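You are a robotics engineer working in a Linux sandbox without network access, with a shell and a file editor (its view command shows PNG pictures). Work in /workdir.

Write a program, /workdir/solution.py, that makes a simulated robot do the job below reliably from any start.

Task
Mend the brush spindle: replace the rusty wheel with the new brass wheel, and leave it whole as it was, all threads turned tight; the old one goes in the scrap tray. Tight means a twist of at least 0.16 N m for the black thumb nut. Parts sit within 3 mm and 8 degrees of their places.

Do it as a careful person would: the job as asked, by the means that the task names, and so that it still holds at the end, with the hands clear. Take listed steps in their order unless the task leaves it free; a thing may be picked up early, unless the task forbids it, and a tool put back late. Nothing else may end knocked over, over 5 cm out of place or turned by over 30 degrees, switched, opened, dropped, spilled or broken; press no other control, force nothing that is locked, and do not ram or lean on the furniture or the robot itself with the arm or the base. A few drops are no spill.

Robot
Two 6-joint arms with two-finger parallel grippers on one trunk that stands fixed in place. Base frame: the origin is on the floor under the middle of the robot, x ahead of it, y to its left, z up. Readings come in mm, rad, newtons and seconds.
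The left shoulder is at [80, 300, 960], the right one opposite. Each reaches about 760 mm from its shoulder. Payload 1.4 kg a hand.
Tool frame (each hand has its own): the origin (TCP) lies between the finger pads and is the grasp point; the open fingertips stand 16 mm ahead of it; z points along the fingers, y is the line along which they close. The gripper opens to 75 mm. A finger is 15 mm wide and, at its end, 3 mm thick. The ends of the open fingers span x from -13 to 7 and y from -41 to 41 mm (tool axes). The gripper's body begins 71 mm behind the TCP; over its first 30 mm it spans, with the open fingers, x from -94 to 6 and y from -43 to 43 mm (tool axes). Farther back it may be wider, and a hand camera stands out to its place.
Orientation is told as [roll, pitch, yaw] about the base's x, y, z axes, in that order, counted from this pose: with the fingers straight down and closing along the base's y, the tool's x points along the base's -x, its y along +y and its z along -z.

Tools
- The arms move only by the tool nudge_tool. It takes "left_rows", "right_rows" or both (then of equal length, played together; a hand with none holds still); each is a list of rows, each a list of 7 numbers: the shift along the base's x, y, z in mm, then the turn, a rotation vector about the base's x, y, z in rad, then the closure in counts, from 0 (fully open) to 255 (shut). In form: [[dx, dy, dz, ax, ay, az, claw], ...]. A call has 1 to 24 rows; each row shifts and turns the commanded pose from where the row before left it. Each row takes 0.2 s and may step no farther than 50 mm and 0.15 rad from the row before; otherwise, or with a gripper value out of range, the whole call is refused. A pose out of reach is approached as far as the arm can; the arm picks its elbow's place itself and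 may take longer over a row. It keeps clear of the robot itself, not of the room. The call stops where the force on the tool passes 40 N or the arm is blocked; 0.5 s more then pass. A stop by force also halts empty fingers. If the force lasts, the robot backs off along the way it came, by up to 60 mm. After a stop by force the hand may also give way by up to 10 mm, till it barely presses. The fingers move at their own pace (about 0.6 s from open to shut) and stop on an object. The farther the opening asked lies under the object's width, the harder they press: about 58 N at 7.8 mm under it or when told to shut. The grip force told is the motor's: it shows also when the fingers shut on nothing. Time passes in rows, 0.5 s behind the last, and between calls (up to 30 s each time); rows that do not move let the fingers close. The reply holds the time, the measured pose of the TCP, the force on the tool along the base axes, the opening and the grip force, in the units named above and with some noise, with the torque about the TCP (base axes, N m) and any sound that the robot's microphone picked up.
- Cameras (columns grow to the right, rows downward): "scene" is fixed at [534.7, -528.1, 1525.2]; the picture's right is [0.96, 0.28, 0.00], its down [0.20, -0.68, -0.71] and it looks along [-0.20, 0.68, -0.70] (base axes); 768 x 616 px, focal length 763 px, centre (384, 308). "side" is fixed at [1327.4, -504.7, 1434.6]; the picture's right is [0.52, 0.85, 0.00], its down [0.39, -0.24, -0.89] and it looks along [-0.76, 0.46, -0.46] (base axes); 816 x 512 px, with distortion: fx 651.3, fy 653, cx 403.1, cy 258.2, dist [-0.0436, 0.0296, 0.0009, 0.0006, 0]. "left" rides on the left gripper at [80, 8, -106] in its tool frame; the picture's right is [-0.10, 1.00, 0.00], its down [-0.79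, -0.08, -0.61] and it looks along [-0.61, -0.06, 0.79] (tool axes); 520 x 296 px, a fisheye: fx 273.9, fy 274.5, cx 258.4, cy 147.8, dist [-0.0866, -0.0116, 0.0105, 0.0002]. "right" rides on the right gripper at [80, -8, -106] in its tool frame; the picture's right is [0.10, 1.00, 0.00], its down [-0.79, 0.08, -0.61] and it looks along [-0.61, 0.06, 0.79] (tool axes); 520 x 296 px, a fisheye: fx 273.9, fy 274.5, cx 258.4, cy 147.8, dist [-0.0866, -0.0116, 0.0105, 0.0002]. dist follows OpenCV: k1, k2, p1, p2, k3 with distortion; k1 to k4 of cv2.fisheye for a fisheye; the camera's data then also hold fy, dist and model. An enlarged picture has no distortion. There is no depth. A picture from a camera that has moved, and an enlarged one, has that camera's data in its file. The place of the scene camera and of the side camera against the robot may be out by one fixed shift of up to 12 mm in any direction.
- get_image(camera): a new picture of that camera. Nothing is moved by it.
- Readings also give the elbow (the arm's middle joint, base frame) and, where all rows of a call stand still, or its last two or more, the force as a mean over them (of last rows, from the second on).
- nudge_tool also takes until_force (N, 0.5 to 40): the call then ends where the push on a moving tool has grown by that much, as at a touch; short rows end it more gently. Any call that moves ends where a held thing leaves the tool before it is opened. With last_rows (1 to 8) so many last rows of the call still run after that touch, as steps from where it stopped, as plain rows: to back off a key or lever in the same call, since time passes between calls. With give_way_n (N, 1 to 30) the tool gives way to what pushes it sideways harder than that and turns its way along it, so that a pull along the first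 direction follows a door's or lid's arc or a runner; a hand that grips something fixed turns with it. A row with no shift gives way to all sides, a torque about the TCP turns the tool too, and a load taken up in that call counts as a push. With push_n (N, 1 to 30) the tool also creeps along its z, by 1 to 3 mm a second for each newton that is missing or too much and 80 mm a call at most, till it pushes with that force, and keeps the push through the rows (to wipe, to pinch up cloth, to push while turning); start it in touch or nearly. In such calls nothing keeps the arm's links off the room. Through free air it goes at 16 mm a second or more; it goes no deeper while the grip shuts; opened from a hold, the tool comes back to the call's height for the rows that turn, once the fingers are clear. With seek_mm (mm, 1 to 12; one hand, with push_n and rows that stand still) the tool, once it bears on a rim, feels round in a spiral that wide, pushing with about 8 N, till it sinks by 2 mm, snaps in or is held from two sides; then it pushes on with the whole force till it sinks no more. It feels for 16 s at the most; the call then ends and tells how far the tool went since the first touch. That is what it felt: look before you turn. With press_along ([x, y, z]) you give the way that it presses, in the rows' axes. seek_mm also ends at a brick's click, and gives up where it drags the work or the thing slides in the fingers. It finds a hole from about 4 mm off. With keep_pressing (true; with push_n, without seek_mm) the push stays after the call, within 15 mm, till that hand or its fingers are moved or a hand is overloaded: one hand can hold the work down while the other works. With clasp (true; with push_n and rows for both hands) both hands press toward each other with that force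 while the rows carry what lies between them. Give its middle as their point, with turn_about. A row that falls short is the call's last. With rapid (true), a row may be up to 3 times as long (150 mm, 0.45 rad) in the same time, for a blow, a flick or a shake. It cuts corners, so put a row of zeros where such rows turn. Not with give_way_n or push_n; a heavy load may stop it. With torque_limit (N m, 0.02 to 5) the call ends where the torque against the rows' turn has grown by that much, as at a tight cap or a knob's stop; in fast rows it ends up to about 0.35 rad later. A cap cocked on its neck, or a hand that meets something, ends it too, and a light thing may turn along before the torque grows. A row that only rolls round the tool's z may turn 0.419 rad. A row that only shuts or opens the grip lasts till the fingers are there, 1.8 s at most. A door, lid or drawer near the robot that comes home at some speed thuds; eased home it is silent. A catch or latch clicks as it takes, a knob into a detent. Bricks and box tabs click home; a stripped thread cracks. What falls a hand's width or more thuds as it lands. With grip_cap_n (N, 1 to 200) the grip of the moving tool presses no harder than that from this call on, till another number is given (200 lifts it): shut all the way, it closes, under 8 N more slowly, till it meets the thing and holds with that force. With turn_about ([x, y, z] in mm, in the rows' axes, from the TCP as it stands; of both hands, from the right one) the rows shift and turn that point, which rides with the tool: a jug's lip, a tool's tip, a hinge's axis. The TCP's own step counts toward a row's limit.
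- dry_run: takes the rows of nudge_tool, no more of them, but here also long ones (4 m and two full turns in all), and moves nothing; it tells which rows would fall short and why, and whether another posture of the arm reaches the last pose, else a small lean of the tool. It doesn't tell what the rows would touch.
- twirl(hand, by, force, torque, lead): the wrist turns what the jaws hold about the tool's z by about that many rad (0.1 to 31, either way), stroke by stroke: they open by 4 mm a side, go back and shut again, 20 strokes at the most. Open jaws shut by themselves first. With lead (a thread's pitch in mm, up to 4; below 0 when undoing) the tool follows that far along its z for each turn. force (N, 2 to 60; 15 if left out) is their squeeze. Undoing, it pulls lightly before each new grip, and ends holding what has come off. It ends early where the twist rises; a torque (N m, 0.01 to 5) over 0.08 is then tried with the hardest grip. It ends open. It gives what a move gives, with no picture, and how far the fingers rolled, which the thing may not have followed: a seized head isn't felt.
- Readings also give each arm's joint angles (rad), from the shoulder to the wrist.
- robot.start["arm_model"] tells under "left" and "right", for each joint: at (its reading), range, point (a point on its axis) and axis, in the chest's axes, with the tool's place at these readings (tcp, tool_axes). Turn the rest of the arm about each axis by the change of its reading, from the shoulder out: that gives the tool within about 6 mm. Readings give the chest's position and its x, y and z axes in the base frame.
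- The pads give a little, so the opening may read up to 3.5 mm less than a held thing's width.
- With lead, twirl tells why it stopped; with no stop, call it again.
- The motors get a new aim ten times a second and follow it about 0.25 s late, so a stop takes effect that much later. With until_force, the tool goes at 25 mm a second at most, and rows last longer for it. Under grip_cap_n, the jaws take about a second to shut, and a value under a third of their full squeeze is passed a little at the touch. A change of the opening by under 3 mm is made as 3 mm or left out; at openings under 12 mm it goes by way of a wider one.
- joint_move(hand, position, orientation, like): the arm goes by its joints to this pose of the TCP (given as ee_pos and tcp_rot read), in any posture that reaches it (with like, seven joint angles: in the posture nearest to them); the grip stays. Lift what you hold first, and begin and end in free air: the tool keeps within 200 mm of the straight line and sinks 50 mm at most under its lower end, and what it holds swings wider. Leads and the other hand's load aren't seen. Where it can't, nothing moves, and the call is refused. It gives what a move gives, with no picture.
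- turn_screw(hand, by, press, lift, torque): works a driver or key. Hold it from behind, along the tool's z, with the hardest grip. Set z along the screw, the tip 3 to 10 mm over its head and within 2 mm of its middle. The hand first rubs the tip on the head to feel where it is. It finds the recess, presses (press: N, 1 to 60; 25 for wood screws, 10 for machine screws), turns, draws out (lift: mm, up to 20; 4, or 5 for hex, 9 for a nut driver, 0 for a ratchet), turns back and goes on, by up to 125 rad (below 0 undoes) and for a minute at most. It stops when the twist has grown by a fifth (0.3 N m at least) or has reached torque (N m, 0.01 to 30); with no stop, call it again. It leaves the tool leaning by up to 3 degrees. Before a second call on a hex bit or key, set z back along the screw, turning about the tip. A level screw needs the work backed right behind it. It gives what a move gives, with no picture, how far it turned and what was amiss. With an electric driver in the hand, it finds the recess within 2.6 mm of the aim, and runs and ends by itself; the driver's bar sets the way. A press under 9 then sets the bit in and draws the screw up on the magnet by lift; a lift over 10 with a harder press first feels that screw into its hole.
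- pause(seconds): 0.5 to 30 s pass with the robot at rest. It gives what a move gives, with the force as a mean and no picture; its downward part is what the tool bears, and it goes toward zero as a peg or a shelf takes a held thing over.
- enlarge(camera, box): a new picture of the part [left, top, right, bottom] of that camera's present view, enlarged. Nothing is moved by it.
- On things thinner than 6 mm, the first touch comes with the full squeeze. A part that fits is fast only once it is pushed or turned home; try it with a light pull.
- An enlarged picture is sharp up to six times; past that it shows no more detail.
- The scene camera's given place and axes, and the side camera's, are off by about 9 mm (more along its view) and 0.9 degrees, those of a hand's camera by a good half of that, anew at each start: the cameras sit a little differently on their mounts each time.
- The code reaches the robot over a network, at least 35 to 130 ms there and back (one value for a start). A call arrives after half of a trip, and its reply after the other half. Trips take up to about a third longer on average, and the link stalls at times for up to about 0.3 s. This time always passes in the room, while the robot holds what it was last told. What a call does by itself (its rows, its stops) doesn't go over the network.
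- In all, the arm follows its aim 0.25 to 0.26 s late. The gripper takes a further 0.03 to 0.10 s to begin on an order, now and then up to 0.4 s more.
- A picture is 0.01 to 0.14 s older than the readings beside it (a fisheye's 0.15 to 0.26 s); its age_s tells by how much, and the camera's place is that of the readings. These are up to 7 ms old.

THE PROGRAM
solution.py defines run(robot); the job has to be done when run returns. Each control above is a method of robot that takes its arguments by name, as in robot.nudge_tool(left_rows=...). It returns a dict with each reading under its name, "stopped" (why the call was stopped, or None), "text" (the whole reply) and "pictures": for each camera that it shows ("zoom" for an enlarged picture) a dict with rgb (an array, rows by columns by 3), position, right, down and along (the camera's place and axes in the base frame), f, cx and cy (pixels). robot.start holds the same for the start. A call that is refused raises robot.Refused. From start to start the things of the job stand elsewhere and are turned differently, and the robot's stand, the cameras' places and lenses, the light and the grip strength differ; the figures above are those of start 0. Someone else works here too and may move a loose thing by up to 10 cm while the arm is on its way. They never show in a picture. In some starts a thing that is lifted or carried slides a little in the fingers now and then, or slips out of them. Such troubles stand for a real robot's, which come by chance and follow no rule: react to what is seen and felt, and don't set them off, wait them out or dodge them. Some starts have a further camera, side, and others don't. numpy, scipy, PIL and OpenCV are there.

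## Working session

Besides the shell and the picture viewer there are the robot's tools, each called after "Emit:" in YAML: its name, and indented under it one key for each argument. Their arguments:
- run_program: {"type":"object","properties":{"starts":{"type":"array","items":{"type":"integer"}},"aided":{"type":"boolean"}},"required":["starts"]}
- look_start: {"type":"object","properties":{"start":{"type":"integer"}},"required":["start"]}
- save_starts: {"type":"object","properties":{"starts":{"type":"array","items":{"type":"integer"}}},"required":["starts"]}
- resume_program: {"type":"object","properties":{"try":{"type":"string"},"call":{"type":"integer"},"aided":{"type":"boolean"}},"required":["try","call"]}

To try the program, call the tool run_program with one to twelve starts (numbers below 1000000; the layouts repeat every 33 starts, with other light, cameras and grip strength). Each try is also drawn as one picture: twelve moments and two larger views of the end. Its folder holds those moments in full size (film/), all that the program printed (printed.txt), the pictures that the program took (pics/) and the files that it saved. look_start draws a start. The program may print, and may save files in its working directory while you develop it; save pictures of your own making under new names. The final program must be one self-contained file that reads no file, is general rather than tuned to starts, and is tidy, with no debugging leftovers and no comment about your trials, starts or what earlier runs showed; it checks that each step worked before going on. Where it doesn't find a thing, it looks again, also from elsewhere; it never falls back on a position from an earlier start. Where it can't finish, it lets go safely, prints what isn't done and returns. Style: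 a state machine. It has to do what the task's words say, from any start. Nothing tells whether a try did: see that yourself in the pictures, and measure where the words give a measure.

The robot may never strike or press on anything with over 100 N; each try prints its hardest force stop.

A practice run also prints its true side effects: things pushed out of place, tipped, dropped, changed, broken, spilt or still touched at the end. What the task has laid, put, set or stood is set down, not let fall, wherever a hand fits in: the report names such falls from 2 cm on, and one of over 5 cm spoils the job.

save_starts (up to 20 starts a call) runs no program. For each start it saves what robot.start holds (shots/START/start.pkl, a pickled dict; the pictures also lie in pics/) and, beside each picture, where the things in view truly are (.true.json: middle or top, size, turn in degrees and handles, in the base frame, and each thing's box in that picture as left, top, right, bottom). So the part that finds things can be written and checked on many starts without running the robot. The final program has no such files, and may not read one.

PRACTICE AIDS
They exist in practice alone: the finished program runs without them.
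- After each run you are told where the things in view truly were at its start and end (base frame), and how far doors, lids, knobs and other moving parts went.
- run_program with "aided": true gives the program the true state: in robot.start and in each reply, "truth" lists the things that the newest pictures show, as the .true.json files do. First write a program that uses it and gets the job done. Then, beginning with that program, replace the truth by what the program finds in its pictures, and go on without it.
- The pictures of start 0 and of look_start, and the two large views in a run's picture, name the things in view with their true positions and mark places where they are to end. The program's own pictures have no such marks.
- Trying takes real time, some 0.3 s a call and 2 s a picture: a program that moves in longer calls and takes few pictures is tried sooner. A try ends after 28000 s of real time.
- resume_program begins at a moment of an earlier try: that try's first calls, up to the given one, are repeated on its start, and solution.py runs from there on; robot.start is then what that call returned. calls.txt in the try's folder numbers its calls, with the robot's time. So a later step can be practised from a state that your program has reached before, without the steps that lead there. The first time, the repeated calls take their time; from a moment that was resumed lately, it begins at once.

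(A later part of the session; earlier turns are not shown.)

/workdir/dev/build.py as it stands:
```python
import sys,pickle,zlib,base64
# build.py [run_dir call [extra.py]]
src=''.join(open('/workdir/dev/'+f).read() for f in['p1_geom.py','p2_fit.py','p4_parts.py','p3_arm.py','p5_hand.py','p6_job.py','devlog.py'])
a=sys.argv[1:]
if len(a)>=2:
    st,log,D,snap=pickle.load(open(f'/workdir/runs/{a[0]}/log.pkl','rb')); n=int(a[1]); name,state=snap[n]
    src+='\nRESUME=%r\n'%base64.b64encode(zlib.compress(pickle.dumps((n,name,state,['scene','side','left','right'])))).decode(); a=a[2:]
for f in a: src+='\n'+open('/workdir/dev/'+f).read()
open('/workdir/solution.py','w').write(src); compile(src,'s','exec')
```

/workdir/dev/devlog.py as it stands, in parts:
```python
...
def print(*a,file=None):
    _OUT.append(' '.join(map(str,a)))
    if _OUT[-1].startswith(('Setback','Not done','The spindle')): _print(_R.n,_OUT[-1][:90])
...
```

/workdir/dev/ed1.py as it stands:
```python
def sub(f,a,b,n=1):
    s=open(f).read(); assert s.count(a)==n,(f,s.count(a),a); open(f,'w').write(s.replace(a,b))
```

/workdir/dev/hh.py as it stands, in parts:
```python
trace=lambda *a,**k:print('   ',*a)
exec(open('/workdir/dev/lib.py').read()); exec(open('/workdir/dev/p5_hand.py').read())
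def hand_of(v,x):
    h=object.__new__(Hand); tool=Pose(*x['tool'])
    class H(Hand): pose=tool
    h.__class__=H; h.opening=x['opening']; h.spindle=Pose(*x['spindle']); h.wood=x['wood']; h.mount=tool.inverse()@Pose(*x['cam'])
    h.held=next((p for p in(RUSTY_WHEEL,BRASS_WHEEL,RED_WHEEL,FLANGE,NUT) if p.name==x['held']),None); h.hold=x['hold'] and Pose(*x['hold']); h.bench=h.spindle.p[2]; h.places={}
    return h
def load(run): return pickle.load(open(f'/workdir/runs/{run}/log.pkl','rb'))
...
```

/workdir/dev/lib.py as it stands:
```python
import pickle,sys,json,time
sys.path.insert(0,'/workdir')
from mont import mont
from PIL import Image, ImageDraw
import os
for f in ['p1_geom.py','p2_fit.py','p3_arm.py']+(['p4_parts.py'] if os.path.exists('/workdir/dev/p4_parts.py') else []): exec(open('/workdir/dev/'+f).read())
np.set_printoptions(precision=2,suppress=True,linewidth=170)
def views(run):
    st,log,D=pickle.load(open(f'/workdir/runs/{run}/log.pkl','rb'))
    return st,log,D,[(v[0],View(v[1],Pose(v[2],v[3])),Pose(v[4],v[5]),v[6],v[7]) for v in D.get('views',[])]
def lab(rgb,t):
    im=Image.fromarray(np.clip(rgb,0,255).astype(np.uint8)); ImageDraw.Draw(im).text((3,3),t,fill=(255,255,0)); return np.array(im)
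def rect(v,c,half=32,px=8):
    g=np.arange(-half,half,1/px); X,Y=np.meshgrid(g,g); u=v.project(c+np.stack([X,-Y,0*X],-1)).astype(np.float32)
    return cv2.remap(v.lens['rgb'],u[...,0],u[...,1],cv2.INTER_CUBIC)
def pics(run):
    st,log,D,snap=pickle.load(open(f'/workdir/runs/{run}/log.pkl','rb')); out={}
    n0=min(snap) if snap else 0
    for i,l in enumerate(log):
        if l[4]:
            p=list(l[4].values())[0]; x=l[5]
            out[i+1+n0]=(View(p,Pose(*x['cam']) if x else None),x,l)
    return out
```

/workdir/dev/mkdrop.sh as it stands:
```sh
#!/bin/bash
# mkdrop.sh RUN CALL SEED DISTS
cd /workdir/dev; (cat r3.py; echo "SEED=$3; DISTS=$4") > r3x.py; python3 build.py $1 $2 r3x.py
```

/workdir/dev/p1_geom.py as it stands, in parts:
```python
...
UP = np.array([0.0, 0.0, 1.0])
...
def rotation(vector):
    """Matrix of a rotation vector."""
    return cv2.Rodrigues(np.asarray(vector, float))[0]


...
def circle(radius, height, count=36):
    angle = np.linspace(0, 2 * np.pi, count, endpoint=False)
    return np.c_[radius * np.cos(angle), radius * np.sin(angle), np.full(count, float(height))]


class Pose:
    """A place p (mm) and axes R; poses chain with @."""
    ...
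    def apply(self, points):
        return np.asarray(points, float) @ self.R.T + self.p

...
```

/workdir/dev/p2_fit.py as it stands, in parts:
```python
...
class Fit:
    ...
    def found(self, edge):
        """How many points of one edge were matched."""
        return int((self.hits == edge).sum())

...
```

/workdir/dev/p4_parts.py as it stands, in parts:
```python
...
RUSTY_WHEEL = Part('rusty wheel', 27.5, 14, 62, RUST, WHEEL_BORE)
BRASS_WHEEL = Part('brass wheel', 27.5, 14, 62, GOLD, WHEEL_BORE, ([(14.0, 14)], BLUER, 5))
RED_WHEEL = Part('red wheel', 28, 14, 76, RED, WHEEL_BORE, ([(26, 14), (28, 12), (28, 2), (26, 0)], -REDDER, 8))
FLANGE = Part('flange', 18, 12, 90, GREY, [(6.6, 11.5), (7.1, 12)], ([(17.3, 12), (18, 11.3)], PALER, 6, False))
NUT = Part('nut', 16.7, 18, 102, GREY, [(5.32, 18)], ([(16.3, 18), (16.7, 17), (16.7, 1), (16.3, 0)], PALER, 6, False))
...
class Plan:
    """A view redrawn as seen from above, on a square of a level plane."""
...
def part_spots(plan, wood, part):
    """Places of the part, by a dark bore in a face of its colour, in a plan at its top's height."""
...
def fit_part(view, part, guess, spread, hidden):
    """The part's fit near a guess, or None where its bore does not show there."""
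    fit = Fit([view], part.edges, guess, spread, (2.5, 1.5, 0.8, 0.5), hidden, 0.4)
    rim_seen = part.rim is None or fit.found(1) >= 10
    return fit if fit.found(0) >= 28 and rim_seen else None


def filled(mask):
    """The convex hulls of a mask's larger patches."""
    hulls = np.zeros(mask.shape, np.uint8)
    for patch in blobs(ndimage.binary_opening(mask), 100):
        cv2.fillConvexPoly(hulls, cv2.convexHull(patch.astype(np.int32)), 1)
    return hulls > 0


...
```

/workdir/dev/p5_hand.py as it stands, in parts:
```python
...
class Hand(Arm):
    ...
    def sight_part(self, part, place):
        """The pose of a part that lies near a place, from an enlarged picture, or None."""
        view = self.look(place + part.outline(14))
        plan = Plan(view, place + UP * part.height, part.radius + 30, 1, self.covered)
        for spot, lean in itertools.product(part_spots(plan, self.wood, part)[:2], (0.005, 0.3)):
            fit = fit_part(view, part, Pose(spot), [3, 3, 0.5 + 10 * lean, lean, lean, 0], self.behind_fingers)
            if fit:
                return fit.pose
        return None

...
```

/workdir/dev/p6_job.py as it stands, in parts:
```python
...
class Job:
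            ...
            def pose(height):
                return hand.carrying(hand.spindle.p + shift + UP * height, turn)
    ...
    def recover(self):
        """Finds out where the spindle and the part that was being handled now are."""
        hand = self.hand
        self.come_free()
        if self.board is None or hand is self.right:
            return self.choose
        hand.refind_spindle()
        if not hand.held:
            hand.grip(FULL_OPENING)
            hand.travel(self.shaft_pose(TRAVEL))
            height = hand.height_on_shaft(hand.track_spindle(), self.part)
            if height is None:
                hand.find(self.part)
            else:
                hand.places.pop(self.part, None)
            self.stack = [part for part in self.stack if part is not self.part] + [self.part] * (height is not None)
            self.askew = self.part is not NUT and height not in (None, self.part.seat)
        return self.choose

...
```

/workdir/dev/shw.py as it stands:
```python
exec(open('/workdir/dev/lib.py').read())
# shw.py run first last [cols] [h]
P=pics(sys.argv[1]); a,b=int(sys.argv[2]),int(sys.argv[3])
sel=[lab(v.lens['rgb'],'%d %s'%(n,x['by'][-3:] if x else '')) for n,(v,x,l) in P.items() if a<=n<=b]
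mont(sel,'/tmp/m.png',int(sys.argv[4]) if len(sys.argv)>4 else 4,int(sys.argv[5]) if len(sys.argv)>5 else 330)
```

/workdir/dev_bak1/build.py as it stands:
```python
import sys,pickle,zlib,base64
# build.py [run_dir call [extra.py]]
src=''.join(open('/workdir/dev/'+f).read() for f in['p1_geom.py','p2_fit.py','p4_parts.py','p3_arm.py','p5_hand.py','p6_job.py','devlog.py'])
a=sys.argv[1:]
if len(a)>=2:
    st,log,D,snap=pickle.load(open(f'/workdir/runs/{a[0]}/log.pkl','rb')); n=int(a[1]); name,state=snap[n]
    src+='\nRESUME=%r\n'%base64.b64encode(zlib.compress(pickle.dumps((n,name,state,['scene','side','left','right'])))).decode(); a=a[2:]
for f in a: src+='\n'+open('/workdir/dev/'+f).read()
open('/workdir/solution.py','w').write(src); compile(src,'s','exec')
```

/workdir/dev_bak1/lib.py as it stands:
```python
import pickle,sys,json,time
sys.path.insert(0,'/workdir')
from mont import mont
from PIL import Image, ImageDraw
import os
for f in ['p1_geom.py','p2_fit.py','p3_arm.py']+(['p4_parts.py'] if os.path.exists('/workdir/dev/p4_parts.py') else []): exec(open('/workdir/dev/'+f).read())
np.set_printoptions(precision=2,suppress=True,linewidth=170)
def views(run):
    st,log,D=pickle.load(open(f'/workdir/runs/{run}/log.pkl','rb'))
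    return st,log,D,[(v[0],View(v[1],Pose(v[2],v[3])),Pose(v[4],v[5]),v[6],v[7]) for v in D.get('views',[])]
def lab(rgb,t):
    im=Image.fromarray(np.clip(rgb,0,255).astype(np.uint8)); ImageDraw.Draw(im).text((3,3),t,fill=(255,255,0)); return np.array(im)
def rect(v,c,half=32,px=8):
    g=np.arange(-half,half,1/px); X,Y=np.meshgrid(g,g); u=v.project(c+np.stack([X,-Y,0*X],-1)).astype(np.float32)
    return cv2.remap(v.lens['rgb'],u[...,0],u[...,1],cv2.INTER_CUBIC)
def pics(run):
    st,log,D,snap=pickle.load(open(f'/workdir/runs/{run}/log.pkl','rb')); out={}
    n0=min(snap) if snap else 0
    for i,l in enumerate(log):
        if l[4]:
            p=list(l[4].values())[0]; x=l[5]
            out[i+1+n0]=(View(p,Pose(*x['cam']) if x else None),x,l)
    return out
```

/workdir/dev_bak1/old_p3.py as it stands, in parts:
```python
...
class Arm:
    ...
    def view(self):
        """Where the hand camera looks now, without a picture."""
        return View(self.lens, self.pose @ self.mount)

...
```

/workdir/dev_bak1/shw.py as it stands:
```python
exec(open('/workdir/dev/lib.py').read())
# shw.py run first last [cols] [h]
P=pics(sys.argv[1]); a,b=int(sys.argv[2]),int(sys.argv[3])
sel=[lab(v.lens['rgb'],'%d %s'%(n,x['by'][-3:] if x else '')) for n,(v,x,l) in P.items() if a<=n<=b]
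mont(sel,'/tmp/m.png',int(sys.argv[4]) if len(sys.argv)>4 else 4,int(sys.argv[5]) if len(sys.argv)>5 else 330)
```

```bash
cd /workdir/runs; for d in 01[5678]_*; do echo $d $(grep -E '== .* start_thread' $d/trace.txt | tail -1 | sed 's/.*\], \([-0-9.]*\), [0-9]*)\]/\1/') $(grep -E '== .* finish' $d/trace.txt | tail -1| sed 's/.*\], \([-0-9.]*\), [0-9]*)\]/\1/') first $(grep stroke $d/trace.txt | head -3 | awk '{print $3}') final $(grep final $d/trace.txt | awk '{print $3}'); done; cd ../dev; python3 - <<'E'
import pickle
st,log,D,snap=pickle.load(open('/workdir/runs/018_start22/log.pkl','rb'))
for l in log[::-1]:
    t=[t for t in l[3].get('truth',[]) if 'nut' in t['name'] or 'brass' in t['name']]
    if t: print(t); break
print([t for t in st['truth'] if 'nut' in t['name'] or 'rusty' in t['name']])
E
```

```text
015_start12 first 101.44 102.49 103.13 final
015_start13 first 101.73 102.69 103.4 final
015_start22 first final
015_start24 -80.0 -109.0 first 100.92 101.76 102.7 final None 101.7
015_start4 103.0 77.0 first 101.54 102.46 103.34 final 101.83
015_start6 108.0 82.0 first 102.18 103.07 103.6 final 102.23
016_start1 109.0 83.0 first 101.88 102.72 103.47 final 102.2
016_start12 108.0 81.0 first 101.61 102.61 103.35 final 102.21
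016_start13 106.0 80.0 first 101.95 102.99 103.54 final 102.1
016_start22 first 101.69 102.5 103.32 final
016_start3 109.0 83.0 first 101.67 102.6 103.27 final 102.04
016_start5 109.0 83.0 first 101.49 102.57 103.21 final 101.7
017_start10 107.0 81.0 first 101.42 102.59 103.28 final 102.04
017_start11 111.0 85.0 first 101.71 102.66 103.36 final 102.11
017_start14 95.0 69.0 first 101.46 102.54 103.15 final 101.72
017_start15 98.0 72.0 first 101.47 102.57 103.11 final 101.84
017_start16 107.0 80.0 first 101.62 102.69 103.37 final 102.14
017_start17 114.0 88.0 first 101.7 102.64 103.38 final 102.1
017_start18 103.0 77.0 first 101.53 102.55 103.22 final 101.87
017_start19 104.0 78.0 first 101.59 102.55 103.28 final 101.96
017_start22 first 101.68 102.54 103.26 final
017_start7 -106.0 -132.0 first 101.53 102.49 103.08 final 102.07
017_start8 106.0 80.0 first 102.38 103.06 104.02 final 102.61
017_start9 109.0 83.0 first 101.86 102.76 103.4 final 102.05
018_start20 107.0 81.0 first 101.87 102.86 103.53 final 102.12
018_start21 91.0 67.0 first 101.74 102.44 103.3 final 102.05
018_start22 99.0 73.0 first 101.66 102.55 103.29 final 101.98
018_start23 103.0 77.0 first 101.5 102.63 103.27 final 102.03
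018_start25 109.0 83.0 first 101.63 102.61 103.37 final 102.15
018_start26 105.0 79.0 first 101.58 102.68 103.35 final 101.95
018_start27 110.0 83.0 first 101.51 102.65 103.3 final 101.98
018_start28 107.0 81.0 first 101.71 102.69 103.36 final 102.01
018_start29 89.0 63.0 first 101.55 102.59 103.33 final 101.95
018_start30 99.0 73.0 first 101.76 102.54 103.35 final 102.04
018_start31 98.0 72.0 first 101.73 102.62 103.37 final 102.08
018_start32 106.0 80.0 first 101.56 102.49 103.14 final 101.95
[{'name': 'brass wheel', 'centre': [552.0, 262.0, 818.0], 'size': [56.0, 56.0, 14.0], 'yaw': 58.0, 'tilt': 0, 'foot_top_z': [811.0, 825.0]}, {'name': 'black thumb nut', 'centre': [553.0, 262.0, 860.0], 'size': [34.0, 34.0, 18.0], 'yaw': 73.0, 'tilt': 0, 'foot_top_z': [851.0, 869.0]}]
[{'name': 'black thumb nut', 'centre': [552.0, 262.0, 860.0], 'size': [34.0, 34.0, 18.0], 'yaw': -45.0, 'tilt': 0, 'foot_top_z': [851.0, 869.0]}, {'name': 'rusty wheel', 'centre': [552.0, 262.0, 818.0], 'size': [56.0, 56.0, 14.0], 'yaw': -45.0, 'tilt': 0, 'foot_top_z': [811.0, 825.0]}]
```

```bash
cd /workdir/dev; python3 - <<'E'
import pickle,numpy as np
for run in ['018_start21','018_start22','018_start26','018_start30']:
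    st,log,D,snap=pickle.load(open(f'/workdir/runs/{run}/log.pkl','rb'))
    n=[k for k,v in snap.items() if v[0]=='finish'][-1]
    print(run)
    for i in range(n-12,n):
        l=log[i]
        if l[0]!='nudge_tool': continue
        o=l[3]; t=[(t['yaw']) for t in o.get('truth',[]) if 'thumb nut' in t['name'] and 'centre' in t]; s=[(t['yaw']) for t in o.get('truth',[]) if 'green brush' in t['name'] and 'centre' in t]
        r=np.array(l[2]['left_rows']); print(' ',i+1,round(np.degrees(r[:,5].sum()),1),r[-1,6],'yaw',round(np.degrees(o['left_tcp_rot'][2]),1),'M',o['left_moment'],'F',o['left_ft_force'],o['left_opening'],o['left_gripper_force'],t,s,list(l[4]))
E
```

```text
018_start21
  837 0.3 94.0 yaw 79.3 M [0.02, 0.0, -0.01] F [3.7, -1.6, 0.2] 47.4 0.0 [94.0] [-45.0] []
  838 0.0 94.0 yaw 79.1 M [0.03, -0.01, -0.02] F [-2.5, 0.5, 0.1] 47.4 0.0 [94.0] [-45.0] []
  839 0.0 94.0 yaw 79.1 M [0.04, -0.02, 0.0] F [-2.8, 1.4, -0.8] 47.4 0.0 [94.0] [-45.0] []
  840 0.0 94.0 yaw 79.1 M [0.0, -0.03, -0.01] F [-0.9, 0.3, -0.8] 47.4 0.0 [94.0] [-45.0] []
  841 0.0 255.0 yaw 79.4 M [0.03, 0.07, 0.01] F [1.2, -0.6, 0.5] 32.5 26.5 [94.0] [-45.0] []
  842 0.0 255.0 yaw 79.3 M [-0.01, 0.01, -0.02] F [0.4, 0.3, 0.4] 32.5 27.0 [94.0] [-45.0] []
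  843 -12.0 255.0 yaw 68.3 M [0.12, 0.24, 0.2] F [2.4, -2.2, 1.3] 32.5 26.6 [83.0] [-45.0] []
  844 -11.8 255.0 yaw 56.9 M [0.14, 0.12, 0.25] F [1.5, -1.8, 1.9] 32.5 26.6 [71.0] [-45.0] []
  845 -11.8 255.0 yaw 46.0 M [0.24, 0.26, 0.3] F [2.5, -2.6, 2.2] 32.9 29.2 [67.0] [-45.0] []
  846 -11.8 255.0 yaw 33.5 M [0.09, 0.12, 0.18] F [1.0, -1.5, 2.7] 32.7 26.9 [67.0] [-45.0] []
  847 -11.8 255.0 yaw 23.2 M [0.06, 0.09, 0.42] F [5.6, -3.2, 0.6] 32.5 27.1 [67.0] [-45.0] []
  848 0.0 94.0 yaw 20.6 M [0.0, -0.05, 0.04] F [-0.9, -0.3, -0.3] 47.5 0.1 [67.0] [-45.0] []
018_start22
  884 0.0 94.0 yaw 82.8 M [0.0, 0.01, -0.03] F [1.4, -0.4, 0.8] 46.7 0.0 [112.0] [-45.0] []
  885 0.1 94.0 yaw 82.7 M [-0.01, 0.03, 0.0] F [1.5, -0.6, 0.4] 46.7 0.1 [112.0] [-45.0] []
  886 0.1 94.0 yaw 82.9 M [-0.05, -0.03, -0.01] F [-5.7, 0.6, -1.1] 46.7 0.0 [112.0] [-45.0] []
  887 0.0 255.0 yaw 83.0 M [-0.01, 0.07, 0.01] F [2.8, -0.9, 1.1] 33.1 30.6 [112.0] [-45.0] []
  888 0.0 255.0 yaw 83.0 M [0.01, 0.07, -0.01] F [1.8, -0.6, 0.6] 33.1 30.2 [112.0] [-45.0] []
  889 -12.1 255.0 yaw 71.3 M [-0.08, -0.27, 0.06] F [1.4, -0.9, 1.3] 33.1 30.2 [101.0] [-45.0] []
  890 -11.8 255.0 yaw 60.1 M [-0.09, -0.42, 0.2] F [-0.2, -0.3, 1.0] 33.1 30.3 [90.0] [-45.0] []
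  891 -11.8 255.0 yaw 48.8 M [0.07, -0.05, 0.23] F [0.9, 0.3, 1.3] 33.1 30.0 [79.0] [-45.0] []
  892 -11.8 255.0 yaw 37.3 M [-0.03, -0.03, 0.2] F [0.8, -1.0, 0.8] 33.1 30.2 [73.0] [-45.0] []
  893 -11.8 255.0 yaw 25.9 M [0.21, 0.14, 0.38] F [0.7, -1.3, 2.0] 32.3 27.6 [72.0] [-45.0] []
  894 -11.8 255.0 yaw 13.7 M [0.08, 0.06, 0.38] F [-4.7, 0.4, 0.3] 33.1 30.1 [72.0] [-45.0] []
  895 0.0 94.0 yaw 12.0 M [-0.02, 0.02, 0.04] F [-0.5, -0.6, -0.3] 46.7 0.1 [73.0] [-45.0] []
018_start26
  837 0.0 94.0 yaw 73.2 M [0.0, -0.01, -0.02] F [-1.2, 0.4, -0.6] 46.9 0.1 [127.0] [-45.0] []
  838 0.0 255.0 yaw 73.6 M [-0.03, 0.02, -0.02] F [0.1, 0.3, -0.3] 33.0 27.5 [127.0] [-45.0] []
  839 0.0 255.0 yaw 73.6 M [-0.06, 0.0, -0.01] F [1.0, -0.8, 0.6] 33.0 27.4 [127.0] [-45.0] []
  840 -11.8 255.0 yaw 62.1 M [0.07, 0.17, 0.03] F [2.6, -1.4, 2.8] 33.0 26.7 [116.0] [-45.0] []
  841 -11.8 255.0 yaw 50.4 M [-0.06, -0.03, 0.07] F [1.4, -0.3, 1.2] 33.0 27.4 [104.0] [-45.0] []
  842 -11.8 255.0 yaw 39.1 M [0.06, 0.14, 0.2] F [1.7, -0.7, 0.6] 33.0 28.0 [93.0] [-45.0] []
  843 -11.8 255.0 yaw 27.9 M [0.1, 0.13, 0.19] F [0.7, -1.7, 0.8] 33.0 28.0 [82.0] [-45.0] []
  844 -11.8 255.0 yaw 15.2 M [0.09, 0.04, 0.12] F [0.9, -1.7, 2.0] 32.6 26.1 [79.0] [-45.0] []
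  845 -11.8 255.0 yaw 5.7 M [0.37, 0.0, 0.62] F [0.6, -2.3, 0.4] 32.3 28.7 [79.0] [-45.0] []
  846 -11.8 255.0 yaw -7.6 M [0.09, 0.0, 0.35] F [1.8, -1.2, -0.1] 33.0 32.6 [78.0] [-45.0] []
  847 -11.8 255.0 yaw -20.6 M [0.26, -0.1, 0.32] F [1.4, -1.5, -3.1] 32.1 27.6 [78.0] [-45.0] []
  848 0.0 94.0 yaw -21.5 M [0.01, -0.04, 0.04] F [1.5, -1.8, -0.1] 47.1 0.1 [79.0] [-45.0] []
018_start30
  876 -0.1 94.0 yaw 76.2 M [-0.02, -0.02, 0.0] F [1.0, 0.2, 0.3] 47.5 0.1 [122.0] [-45.0] []
  877 -0.1 94.0 yaw 76.2 M [-0.03, -0.04, 0.01] F [-0.9, 0.3, -0.7] 47.5 0.1 [122.0] [-45.0] []
  878 -0.1 94.0 yaw 75.8 M [0.02, 0.02, 0.03] F [1.9, -0.6, 0.4] 47.5 0.0 [122.0] [-45.0] []
  879 0.0 255.0 yaw 75.8 M [0.0, -0.05, -0.02] F [-0.8, 0.2, 0.0] 32.4 29.9 [122.0] [-45.0] []
  880 0.0 255.0 yaw 75.8 M [-0.01, 0.02, -0.04] F [-1.6, 0.4, -0.1] 32.4 29.7 [122.0] [-45.0] []
  881 -11.7 255.0 yaw 64.3 M [0.02, 0.28, 0.04] F [-1.5, -0.1, 1.7] 32.4 30.0 [111.0] [-45.0] []
  882 -11.8 255.0 yaw 52.4 M [0.03, 0.16, 0.11] F [-0.5, -0.7, 1.2] 32.4 29.8 [99.0] [-45.0] []
  883 -11.8 255.0 yaw 41.7 M [-0.08, -0.41, 0.12] F [-0.5, 0.0, 1.8] 32.4 30.2 [88.0] [-45.0] []
  884 -11.8 255.0 yaw 30.6 M [0.08, 0.0, 0.22] F [-1.7, -1.0, -0.4] 32.4 29.7 [77.0] [-45.0] []
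  885 -11.8 255.0 yaw 20.8 M [0.01, -0.04, 0.46] F [-6.1, 0.5, 0.7] 32.8 30.5 [73.0] [-45.0] []
  886 -11.8 255.0 yaw 8.2 M [0.17, 0.16, 0.34] F [0.2, -1.1, 1.0] 33.1 28.8 [73.0] [-46.0] []
  887 0.0 94.0 yaw 6.1 M [0.03, -0.02, 0.04] F [-0.8, 0.1, -0.3] 47.2 0.1 [73.0] [-46.0] []
```

```bash
cd /workdir/dev; cat > tw1.py <<'E'
import pickle,numpy as np,glob,os
np.set_printoptions(precision=2,suppress=True,linewidth=200)
free=[];stop=[]
for d in sorted(glob.glob('/workdir/runs/01[5-9]_*')+glob.glob('/workdir/runs/02*')):
    try: st,log,D,snap=pickle.load(open(d+'/log.pkl','rb'))
    except: continue
    f=[k for k,v in snap.items() if v[0]=='finish']; t0=[k for k,v in snap.items() if v[0]=='tighten']
    if not f or min(snap)!=0: continue
    n=f[-1]; prev=None; out=[]; sp=[]
    for i in range(t0[0],n):
        l=log[i]
        if l[0]!='nudge_tool' or 'left_rows' not in l[2]: continue
        o=l[3]; t=[(t['yaw']) for t in o.get('truth',[]) if 'thumb nut' in t['name'] and 'centre' in t]; s=[(t['yaw']) for t in o.get('truth',[]) if 'green brush' in t['name'] and 'centre' in t]
        r=np.array(l[2]['left_rows']); a=np.degrees(r[:,5].sum())
        if not t: prev=None; continue
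        if r[-1,6]==255 and -14<a<-8 and prev is not None:
            dy=(t[0]-prev+180)%360-180; out.append((dy,o['left_moment'][2])); sp+=s
            (free if dy<-8.5 else stop if dy>-2.5 else []).append(o['left_moment'][2])
        prev=t[0]
    k=next((j for j,(dy,m) in enumerate(out) if dy>-8.5),len(out))
    print(os.path.basename(d),'free max %.2f'%max([m for _,m in out[:k]] or [0]),'last free',np.array([m for _,m in out[max(k-3,0):k]]),'then',[(int(a),b) for a,b in out[k:]],'sp',sp[-1]-sp[0] if sp else None)
print(np.percentile(free,[50,90,97,100]),np.percentile(stop,[0,10,50,90,100]))
E
python3 tw1.py
```

```text
015_start24 free max 0.29 last free [0.04 0.13 0.29] then [(-7, 0.49), (0, 0.22), (0, 0.46), (0, 0.44), (0, 0.47), (0, 0.19), (-3, 0.54)] sp -3.0
015_start4 free max 0.29 last free [0.02 0.16 0.29] then [(-6, 0.35), (0, 0.22)] sp 0.0
015_start6 free max 0.31 last free [0.1  0.16 0.31] then [(0, 0.56), (0, 0.4)] sp 0.0
016_start1 free max 0.18 last free [0.02 0.1  0.18] then [(-7, 0.24), (-2, 0.47), (0, 0.36)] sp 0.0
016_start12 free max 0.18 last free [0.06 0.07 0.18] then [(-6, 0.17), (-6, 0.3), (-1, 0.44), (0, 0.21), (0, 0.41)] sp 0.0
016_start13 free max 0.22 last free [0.1  0.17 0.22] then [(0, 0.48), (0, 0.48)] sp 0.0
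016_start3 free max 0.22 last free [0.08 0.13 0.22] then [(-7, 0.46), (0, 0.39)] sp 0.0
016_start5 free max 0.29 last free [0.14 0.29 0.29] then [(-3, 0.32)] sp 0.0
017_start10 free max 0.32 last free [0.07 0.27 0.32] then [(0, 0.25)] sp 0.0
017_start11 free max 0.23 last free [0.06 0.16 0.23] then [(-4, 0.51), (0, 0.35)] sp 0.0
017_start14 free max 0.11 last free [0.02 0.05 0.11] then [(-8, 0.24), (-6, 0.51), (0, 0.46)] sp 0.0
017_start15 free max 0.22 last free [0.11 0.21 0.22] then [(-1, 0.43), (0, 0.36)] sp 0.0
017_start16 free max 0.38 last free [0.13 0.22 0.38] then [(0, 0.22), (0, 0.48), (0, 0.25)] sp 0.0
017_start17 free max 0.31 last free [0.1  0.19 0.31] then [(0, 0.4), (0, 0.26)] sp 0.0
017_start18 free max 0.25 last free [0.04 0.12 0.25] then [(-6, 0.45), (0, 0.27)] sp 0.0
017_start19 free max 0.24 last free [0.04 0.17 0.24] then [(-6, 0.19), (0, 0.28), (0, 0.36)] sp 0.0
017_start7 free max 0.27 last free [0.04 0.19 0.27] then [(-4, 0.29), (0, 0.26)] sp 0.0
017_start8 free max 0.23 last free [0.07 0.22 0.23] then [(-4, 0.44)] sp 0.0
017_start9 free max 0.15 last free [-0.01  0.08  0.15] then [(-5, 0.33), (-5, 0.54), (0, 0.37)] sp 0.0
018_start20 free max 0.22 last free [0.05 0.15 0.22] then [(-7, 0.29), (0, 0.46)] sp 0.0
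018_start21 free max 0.25 last free [0.02 0.2  0.25] then [(-4, 0.3), (0, 0.18), (0, 0.42)] sp 0.0
018_start22 free max 0.23 last free [0.06 0.2  0.23] then [(-6, 0.2), (-1, 0.38), (0, 0.38)] sp 0.0
018_start23 free max 0.14 last free [0.07 0.1  0.14] then [(-7, 0.26), (-2, 0.31), (0, 0.47)] sp 0.0
018_start25 free max 0.24 last free [0.03 0.1  0.24] then [(-4, 0.34), (0, 0.51)] sp 0.0
018_start26 free max 0.20 last free [0.07 0.2  0.19] then [(-3, 0.12), (0, 0.62), (-1, 0.35), (0, 0.32)] sp 0.0
018_start27 free max 0.21 last free [0.06 0.1  0.21] then [(-6, 0.35), (-4, 0.6), (0, 0.39)] sp 0.0
018_start28 free max 0.18 last free [0.02 0.05 0.18] then [(-6, 0.19), (-7, 0.51), (0, 0.36), (0, 0.21)] sp 0.0
018_start29 free max 0.21 last free [0.04 0.14 0.21] then [(-5, 0.2), (-10, 0.33), (0, 0.5), (0, 0.15), (0, 0.58)] sp 0.0
018_start30 free max 0.22 last free [0.11 0.12 0.22] then [(-4, 0.46), (0, 0.34)] sp -1.0
018_start31 free max 0.31 last free [0.04 0.14 0.31] then [(-5, 0.42), (0, 0.32)] sp 0.0
018_start32 free max 0.23 last free [0.03 0.09 0.23] then [(-1, 0.16), (-6, 0.48), (0, 0.39)] sp 0.0
[0.05 0.11 0.23 0.38] [0.15 0.21 0.38 0.48 0.62]
```

```bash
cd /workdir/dev; grep -E '^== .* (park|lift_off|mount|lay_in_tray)' ../runs/018_start20/trace.txt | cut -c1-120; grep -h -B2 -A3 'held thing left' ../runs/01[2-8]_*/trace.txt | grep -E '^== ' | cut -c1-140
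```

```text
== 144 t=238 lift_off ['rusty', 'red', 'flange', 'nut'] nut [([515.0, 157.0, 872.0], 107.0, 1)]
== 147 t=240 park ['rusty', 'red', 'flange'] nut [([515.0, 157.0, 897.0], 107.0, 1)]
== 190 t=283 lift_off ['rusty', 'red', 'flange'] flange [([516.0, 156.0, 845.0], -45.0, 0)]
== 193 t=286 park ['rusty', 'red'] flange [([513.0, 157.0, 886.0], -45.0, 1)]
== 237 t=330 lift_off ['rusty', 'red'] red wheel [([516.0, 156.0, 832.0], -45.0, 0)]
== 240 t=333 park ['rusty'] red wheel [([513.0, 157.0, 889.0], -45.0, 1)]
== 283 t=375 lift_off ['rusty'] rusty wheel [([516.0, 156.0, 818.0], -45.0, 0)]
== 286 t=379 park [] rusty wheel [([513.0, 157.0, 889.0], -45.0, 1)]
== 366 t=463 lay_in_tray [] rusty wheel [([483.0, 7.0, 788.0], -61.0, 1)]
== 441 t=537 mount [] brass wheel [([298.0, 243.0, 793.0], -40.0, 1)]
== 507 t=600 mount ['brass'] red wheel [([375.0, 201.0, 792.0], -45.0, 0)]
== 583 t=670 mount ['brass', 'red'] flange [([483.0, 304.0, 789.0], -27.0, 1)]
== 655 t=736 mount ['brass', 'red', 'flange'] nut [([409.0, 264.0, 793.0], 30.0, 1)]
== 320 t=391 park [] rusty wheel [([509.0, 158.0, 893.0], -45.0, 1)]
== 324 t=395 recover [] rusty wheel [([424.0, 143.0, 762.0], -46.0, 14)]
== 464 t=522 recover [] brass wheel [([405.0, 292.0, 756.0], 3.0, 0)]
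== 307 t=374 lift_off ['rusty'] rusty wheel [([551.0, 262.0, 818.0], -46.0, 0)]
== 308 t=377 recover [] rusty wheel [([551.0, 262.0, 818.0], -48.0, 0)]
== 310 t=380 recover [] None [([535.0, 264.0, 818.0], -43.0, 0)]
== 255 t=319 park ['rusty'] red wheel [([512.0, 227.0, 892.0], -46.0, 1)]
== 259 t=323 recover ['rusty'] red wheel [([326.0, 347.0, 756.0], -36.0, 0)]
== 243 t=323 lift_off ['rusty', 'red'] red wheel [([552.0, 262.0, 832.0], -45.0, 0)]
== 244 t=326 recover ['rusty'] red wheel [([552.0, 262.0, 832.0], -48.0, 0)]
== 277 t=358 park ['rusty'] red wheel [([550.0, 262.0, 893.0], -47.0, 0)]
== 281 t=362 recover ['rusty'] red wheel [([534.0, 373.0, 756.0], -37.0, 0)]
== 469 t=518 mount [] brass wheel [([319.0, 325.0, 793.0], -168.0, 1)]
== 470 t=521 recover [] brass wheel [([315.0, 333.0, 756.0], -165.0, 0)]
```

```bash
cd /workdir/dev; python3 - <<'E'
from ed1 import sub
sub('p6_job.py',"self.askew = self.part is not NUT and height not in (None, self.part.seat)","self.askew = self.part is not NUT and height is not None")
E
./mkdrop.sh 018_start20 240 1 "[0,12,25,40,55,70]"
```

```text
(no output)
```

Emit:
resume_program:
  try: "018_start20"
  call: 240
  aided: true

```text
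start 20: the program ran to its end; ended at 824 s after 425 calls; force stops 0; side effects: none; picture: runs/019_start20/film.png
truly, at the start (base frame, mm): brass wheel middle [303.0, 240.0, 756.0], turned -40.0 degrees; red scouring wheel middle [516.0, 156.0, 832.0], turned -45.0 degrees; silver clamp flange middle [516.0, 156.0, 845.0], turned -45.0 degrees; black thumb nut middle [516.0, 156.0, 860.0], turned -45.0 degrees; rusty wheel middle [516.0, 156.0, 818.0], turned -45.0 degrees; scrap tray top [634.0, -145.0, 744.0], turned -45.0 degrees; dark hardboard middle [435.0, 202.0, 744.0], turned -45.0 degrees; green brush spindle middle [516.0, 156.0, 804.0], turned -45.0 degrees; brush spindle leaflet middle [680.0, 432.0, 873.0], turned -38.0 degrees; teal t-shirt middle [233.0, 605.0, 779.0], its own corners (two of the hem, then the upper outer ends) [[282.0, 595.0, 745.0], [228.0, 596.0, 745.0], [172.0, 706.0, 745.0], [238.0, 652.0, 745.0]], the middle of its top edge [226.0, 643.0, 802.0], 16% lying open
truly, at the end (base frame, mm): brass wheel middle [303.0, 240.0, 756.0], turned -40.0 degrees; red scouring wheel middle [506.0, 77.0, 764.0], turned 152.0 degrees; silver clamp flange middle [489.0, 303.0, 755.0], turned -27.0 degrees; black thumb nut middle [414.0, 263.0, 758.0], turned 30.0 degrees; rusty wheel middle [516.0, 156.0, 818.0], turned -45.0 degrees; scrap tray top [634.0, -145.0, 744.0], turned -45.0 degrees; green brush spindle middle [516.0, 156.0, 804.0], turned -45.0 degrees; dark hardboard middle [435.0, 202.0, 744.0], turned -45.0 degrees; scrap tray middle [634.0, -145.0, 751.0], turned -45.0 degrees; folded grey t-shirt middle [791.0, -5.0, 771.0], turned -44.0 degrees; folded grey t-shirt middle [795.0, -12.0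, 750.0], turned -46.0 degrees; brush spindle leaflet middle [680.0, 432.0, 873.0], turned -38.0 degrees; funnel middle [509.0, -580.0, 872.0], turned -5.0 degrees
DROP 246 red wheel 0 3.2 [('red', [516.0, 156.0, 832.0], -45.0, 0)]
DROP 278 red wheel 12 0.9 [('red', [561.0, 226.0, 756.0], -27.0, 180)]
DROP 322 red wheel 25 2.0 [('red', [562.0, 219.0, 762.0], 123.0, 167)]
DROP 382 red wheel 40 5.2 [('red', [540.0, 34.0, 756.0], 173.0, 0)]
DROP 442 red wheel 55 3.5 [('red', [449.0, 110.0, 756.0], -135.0, 0)]
DROP 501 red wheel 70 4.7 [('red', [506.0, 77.0, 764.0], 152.0, 18)]
557 Setback: the red wheel does not stay in its place
611 Setback: the red wheel does not stay in its place
665 Setback: the red wheel does not stay in its place
```

```bash
cd /workdir/dev; tail -32 ../runs/019_start20/trace.txt | cut -c1-150; python3 shw.py 019_start20 505 560 4 300
```

```text
== 336 t=444 fetch ['rusty'] None [([562.0, 219.0, 762.0], 123.0, 167)]
   373 touch red wheel 8.05 [0. 0. 0.]
== 382 t=507 recover ['rusty'] red wheel [([540.0, 34.0, 756.0], 173.0, 0)]
   392 track 61 1.0 [-0.27 -0.61  0.79] [0.5  0.4  0.49]
   392 on shaft red wheel 36.0 0.0
== 396 t=520 fetch ['rusty'] None [([540.0, 34.0, 756.0], 173.0, 0)]
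   420 touch red wheel 3.37 [-4.36  2.29 -0.18]
   432 touch red wheel 2.95 [-2.15  0.6  -0.2 ]
   436 hold red wheel 47 27 [-1.55  0.81 -1.29] 0.26
== 442 t=567 recover ['rusty'] red wheel [([449.0, 110.0, 756.0], -135.0, 0)]
   451 track 61 1.0 [-0.44 -1.17  0.66] [0.49 0.4  0.49]
   451 on shaft red wheel 36.0 0.0
== 455 t=580 fetch ['rusty'] None [([449.0, 110.0, 756.0], -135.0, 0)]
   479 touch red wheel 2.73 [-2.61 -1.8  -0.23]
   491 touch red wheel 3.15 [-0.16 -0.42 -0.16]
   495 hold red wheel 43 34 [ 1.57  1.52 -1.03] 0.72
   !! sound 498 thud
== 501 t=627 recover ['rusty'] red wheel [([506.0, 77.0, 764.0], 152.0, 18)]
   511 track 36 0.61 [-0.35 -0.73  0.82] [0.51 0.41 0.51]
   511 on shaft red wheel 36.0 0.0
== 519 t=644 fetch ['rusty'] None [([506.0, 77.0, 764.0], 152.0, 18)]
Setback: the red wheel does not stay in its place
== 557 t=693 recover ['rusty'] None [([506.0, 77.0, 764.0], 152.0, 18)]
   566 track 37 0.62 [-0.61 -0.38  0.62] [0.5  0.4  0.48]
   566 on shaft red wheel 36.0 0.0
== 574 t=711 fetch ['rusty'] None [([506.0, 77.0, 764.0], 152.0, 18)]
Setback: the red wheel does not stay in its place
== 611 t=758 recover ['rusty'] None [([506.0, 77.0, 764.0], 152.0, 18)]
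   620 track 38 0.62 [-0.68 -0.8   0.08] [0.51 0.4  0.49]
   620 on shaft red wheel 36.0 0.0
== 628 t=776 fetch ['rusty'] None [([506.0, 77.0, 764.0], 152.0, 18)]
Setback: the red wheel does not stay in its place
```

View /tmp/m.png

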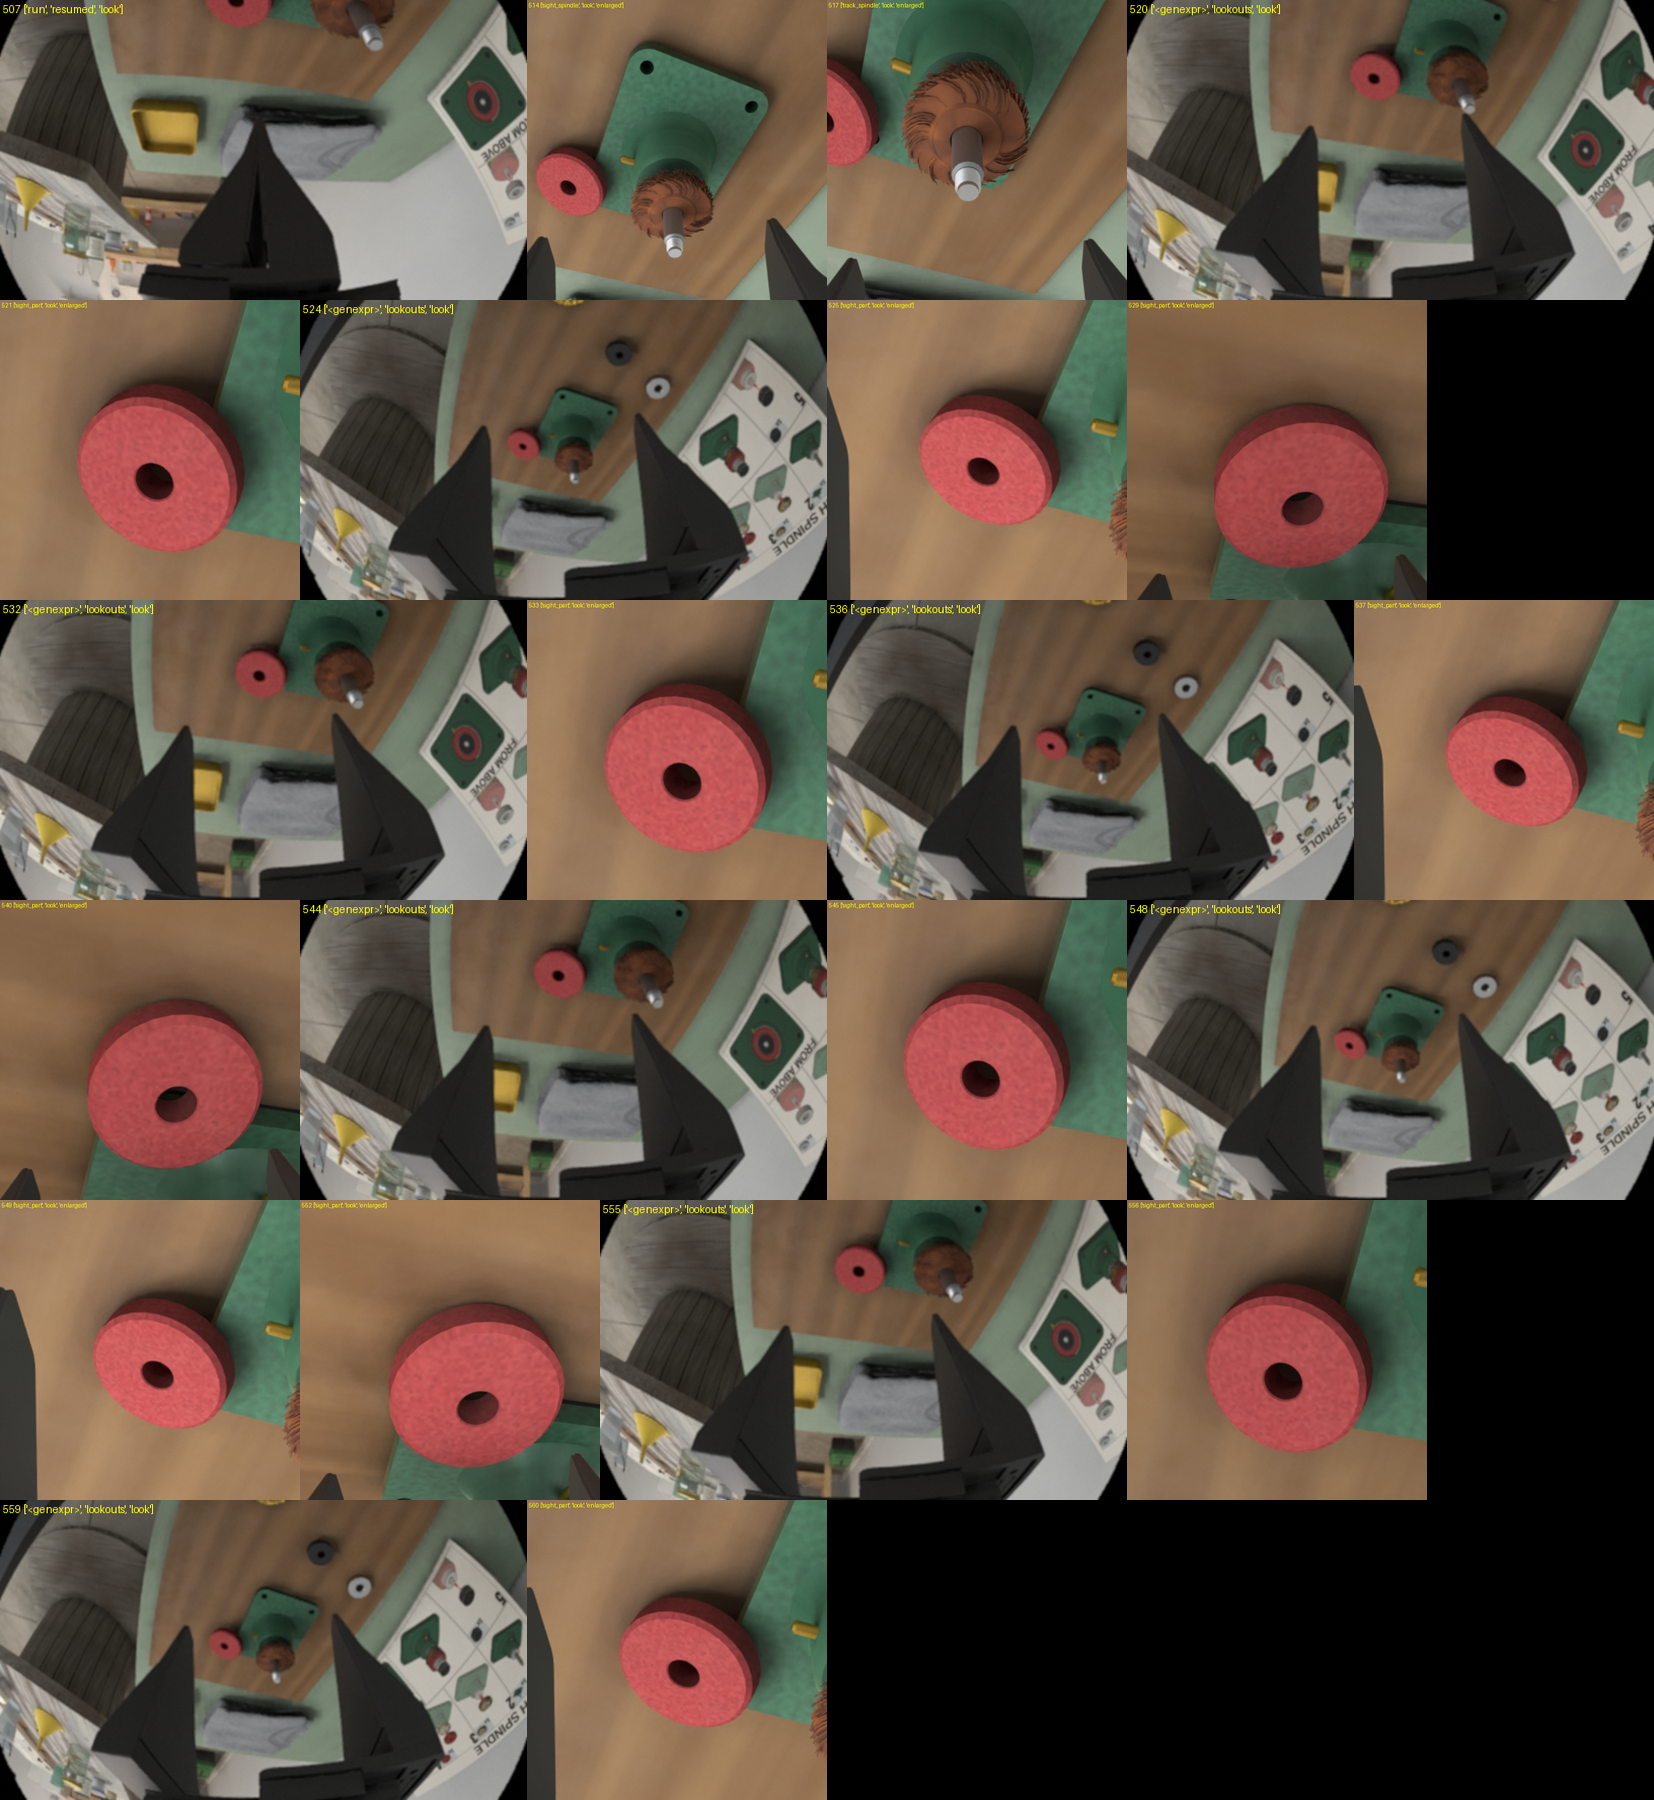

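```bash
cd /workdir/dev; cat lib.py; python3 - <<'E'
from ed1 import sub
sub('p4_parts.py','''def filled(mask):''','''def fit_lying(view, part, spot, hidden):
    """The fit of a part that shows at a spot: flat there, else higher, lower or leaning; or None."""
    flat = fit_part(view, part, Pose(spot), [3, 3, 0.5, 0.005, 0.005, 0], hidden)
    if flat:
        return flat
    top = spot + UP * part.height
    sight = (view.pose.p - top) / (view.pose.p - top)[2]
    starts = [Pose(top + sight * rise, rotation(lean)) @ Pose(-UP * part.height)
              for rise in (-9, 2, 12) for lean in [np.zeros(3), *circle(0.35, 0, 6)]]
    fits = [fit_part(view, part, start, [3, 3, 4, 0.2, 0.2, 0], hidden) for start in starts]
    return max(filter(None, fits), key=lambda fit: fit.count, default=None)


def filled(mask):''')
sub('p5_hand.py','''        for spot, lean in itertools.product(part_spots(plan, self.wood, part)[:2], (0.005, 0.3)):
            fit = fit_part(view, part, Pose(spot), [3, 3, 0.5 + 10 * lean, lean, lean, 0], self.behind_fingers)
            if fit:
''','''        for spot in part_spots(plan, self.wood, part)[:2]:
            fit = fit_lying(view, part, spot, self.behind_fingers)
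            if fit:
''')
E
cat > sp1.py <<'E'
exec(open('/workdir/dev/hh.py').read())
import time
run=sys.argv[1]; part={'red':RED_WHEEL,'nut':NUT,'flange':FLANGE,'rusty':RUSTY_WHEEL,'brass':BRASS_WHEEL}[sys.argv[2]]; a,b=int(sys.argv[3]),int(sys.argv[4])
key={'nut':'black','flange':'silver'}.get(sys.argv[2],sys.argv[2])
for n,(v,x,l) in pics(run).items():
    if not(a<=n<=b) or not x or 'sight_part' not in x['by']: continue
    h=hand_of(v,x); T=[t for k,t in x['truth'].items() if k.startswith(key)][0]; S=[t for k,t in x['truth'].items() if k.startswith('green')][0]
    true=np.array(T['centre'])-np.array(S['centre'])*[1,1,0]-UP*749+h.spindle.p
    place=true*[1,1,0]+UP*h.bench
    plan=Plan(v,place+UP*part.height,part.radius+30,1,h.covered); sp=part_spots(plan,h.wood,part)[:2]; t0=time.time()
    f=next(filter(None,(fit_lying(v,part,s,h.behind_fingers) for s in sp)),None)
    print(n,x['by'][-4],len(sp),T['tilt'],f and (f.found(0),f.found(1),(f.pose.apply(UP*part.height/2)-true).round(1),round(np.degrees(f.pose.lean))),round(time.time()-t0,1))
E
python3 sp1.py 019_start20 red 320 560
```

```text
import pickle,sys,json,time
sys.path.insert(0,'/workdir')
from mont import mont
from PIL import Image, ImageDraw
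import os
for f in ['p1_geom.py','p2_fit.py','p3_arm.py']+(['p4_parts.py'] if os.path.exists('/workdir/dev/p4_parts.py') else []): exec(open('/workdir/dev/'+f).read())
np.set_printoptions(precision=2,suppress=True,linewidth=170)
def views(run):
    st,log,D=pickle.load(open(f'/workdir/runs/{run}/log.pkl','rb'))
    return st,log,D,[(v[0],View(v[1],Pose(v[2],v[3])),Pose(v[4],v[5]),v[6],v[7]) for v in D.get('views',[])]
def lab(rgb,t):
    im=Image.fromarray(np.clip(rgb,0,255).astype(np.uint8)); ImageDraw.Draw(im).text((3,3),t,fill=(255,255,0)); return np.array(im)
def rect(v,c,half=32,px=8):
    g=np.arange(-half,half,1/px); X,Y=np.meshgrid(g,g); u=v.project(c+np.stack([X,-Y,0*X],-1)).astype(np.float32)
    return cv2.remap(v.lens['rgb'],u[...,0],u[...,1],cv2.INTER_CUBIC)
def pics(run):
    st,log,D,snap=pickle.load(open(f'/workdir/runs/{run}/log.pkl','rb')); out={}
    n0=min(snap) if snap else 0
    for i,l in enumerate(log):
        if l[4]:
            p=list(l[4].values())[0]; x=l[5]
            out[i+1+n0]=(View(p,Pose(*x['cam']) if x else None),x,l)
    return out
342 spot_part 1 167 (46, 46, array([-0.2,  2.9, -1.9]), 13) 0.5
346 pick 2 167 (30, 10, array([ 6.9, 15.1,  7.1]), 14) 0.5
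351 spot_part 1 167 (28, 13, array([ 2.7,  2.4, -6. ]), 0) 0.0
354 pick 2 167 (45, 40, array([-0. ,  0.5, -1.3]), 13) 0.5
359 spot_part 1 167 (46, 48, array([-0.3,  2.2, -1.4]), 13) 0.5
362 pick 2 167 (46, 38, array([-0.7,  1.6, -0.8]), 13) 0.5
402 spot_part 1 0 (46, 48, array([ 1.2, -1. , -0.1]), 0) 0.0
406 pick 1 0 (43, 26, array([ 2.9, -4.6,  0.2]), 0) 0.0
426 pick 2 0 (48, 18, array([ 2.3, -4.5,  0.3]), 0) 0.0
438 pick 2 0 (48, 20, array([ 0.4, -4.2,  0.2]), 0) 0.0
461 spot_part 1 0 (45, 42, array([-0.6, -0.8, -0.2]), 0) 0.0
465 pick 1 0 (48, 37, array([-2.2, -0.5,  0.4]), 0) 0.0
485 pick 1 0 (48, 37, array([-2.3, -0.1,  0.4]), 0) 0.0
497 pick 2 0 (48, 24, array([-1.5,  0.3,  0.3]), 0) 0.0
521 spot_part 1 18 (48, 47, array([-0.2, -2.1,  0.2]), 18) 0.5
525 spot_part 2 18 (48, 48, array([ 1.1,  1. , -1.9]), 18) 0.5
529 pick 1 18 None 0.5
533 spot_part 1 18 (48, 48, array([ 0.4, -1. , -0. ]), 18) 0.5
537 spot_part 2 18 (48, 48, array([ 1.3,  0.7, -1.7]), 18) 0.5
540 pick 1 18 (42, 14, array([-3.8, -7.3,  4.8]), 16) 0.5
545 spot_part 1 18 (48, 48, array([ 0. , -1.5, -0.2]), 18) 0.5
549 spot_part 2 18 (48, 48, array([ 1.5,  0.9, -1.6]), 18) 0.5
552 pick 1 18 None 0.6
556 spot_part 1 18 (48, 47, array([ 0.4, -1. , -0.1]), 18) 0.6
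560 spot_part 2 18 (48, 48, array([ 1.9,  1.7, -1.7]), 18) 0.6
```

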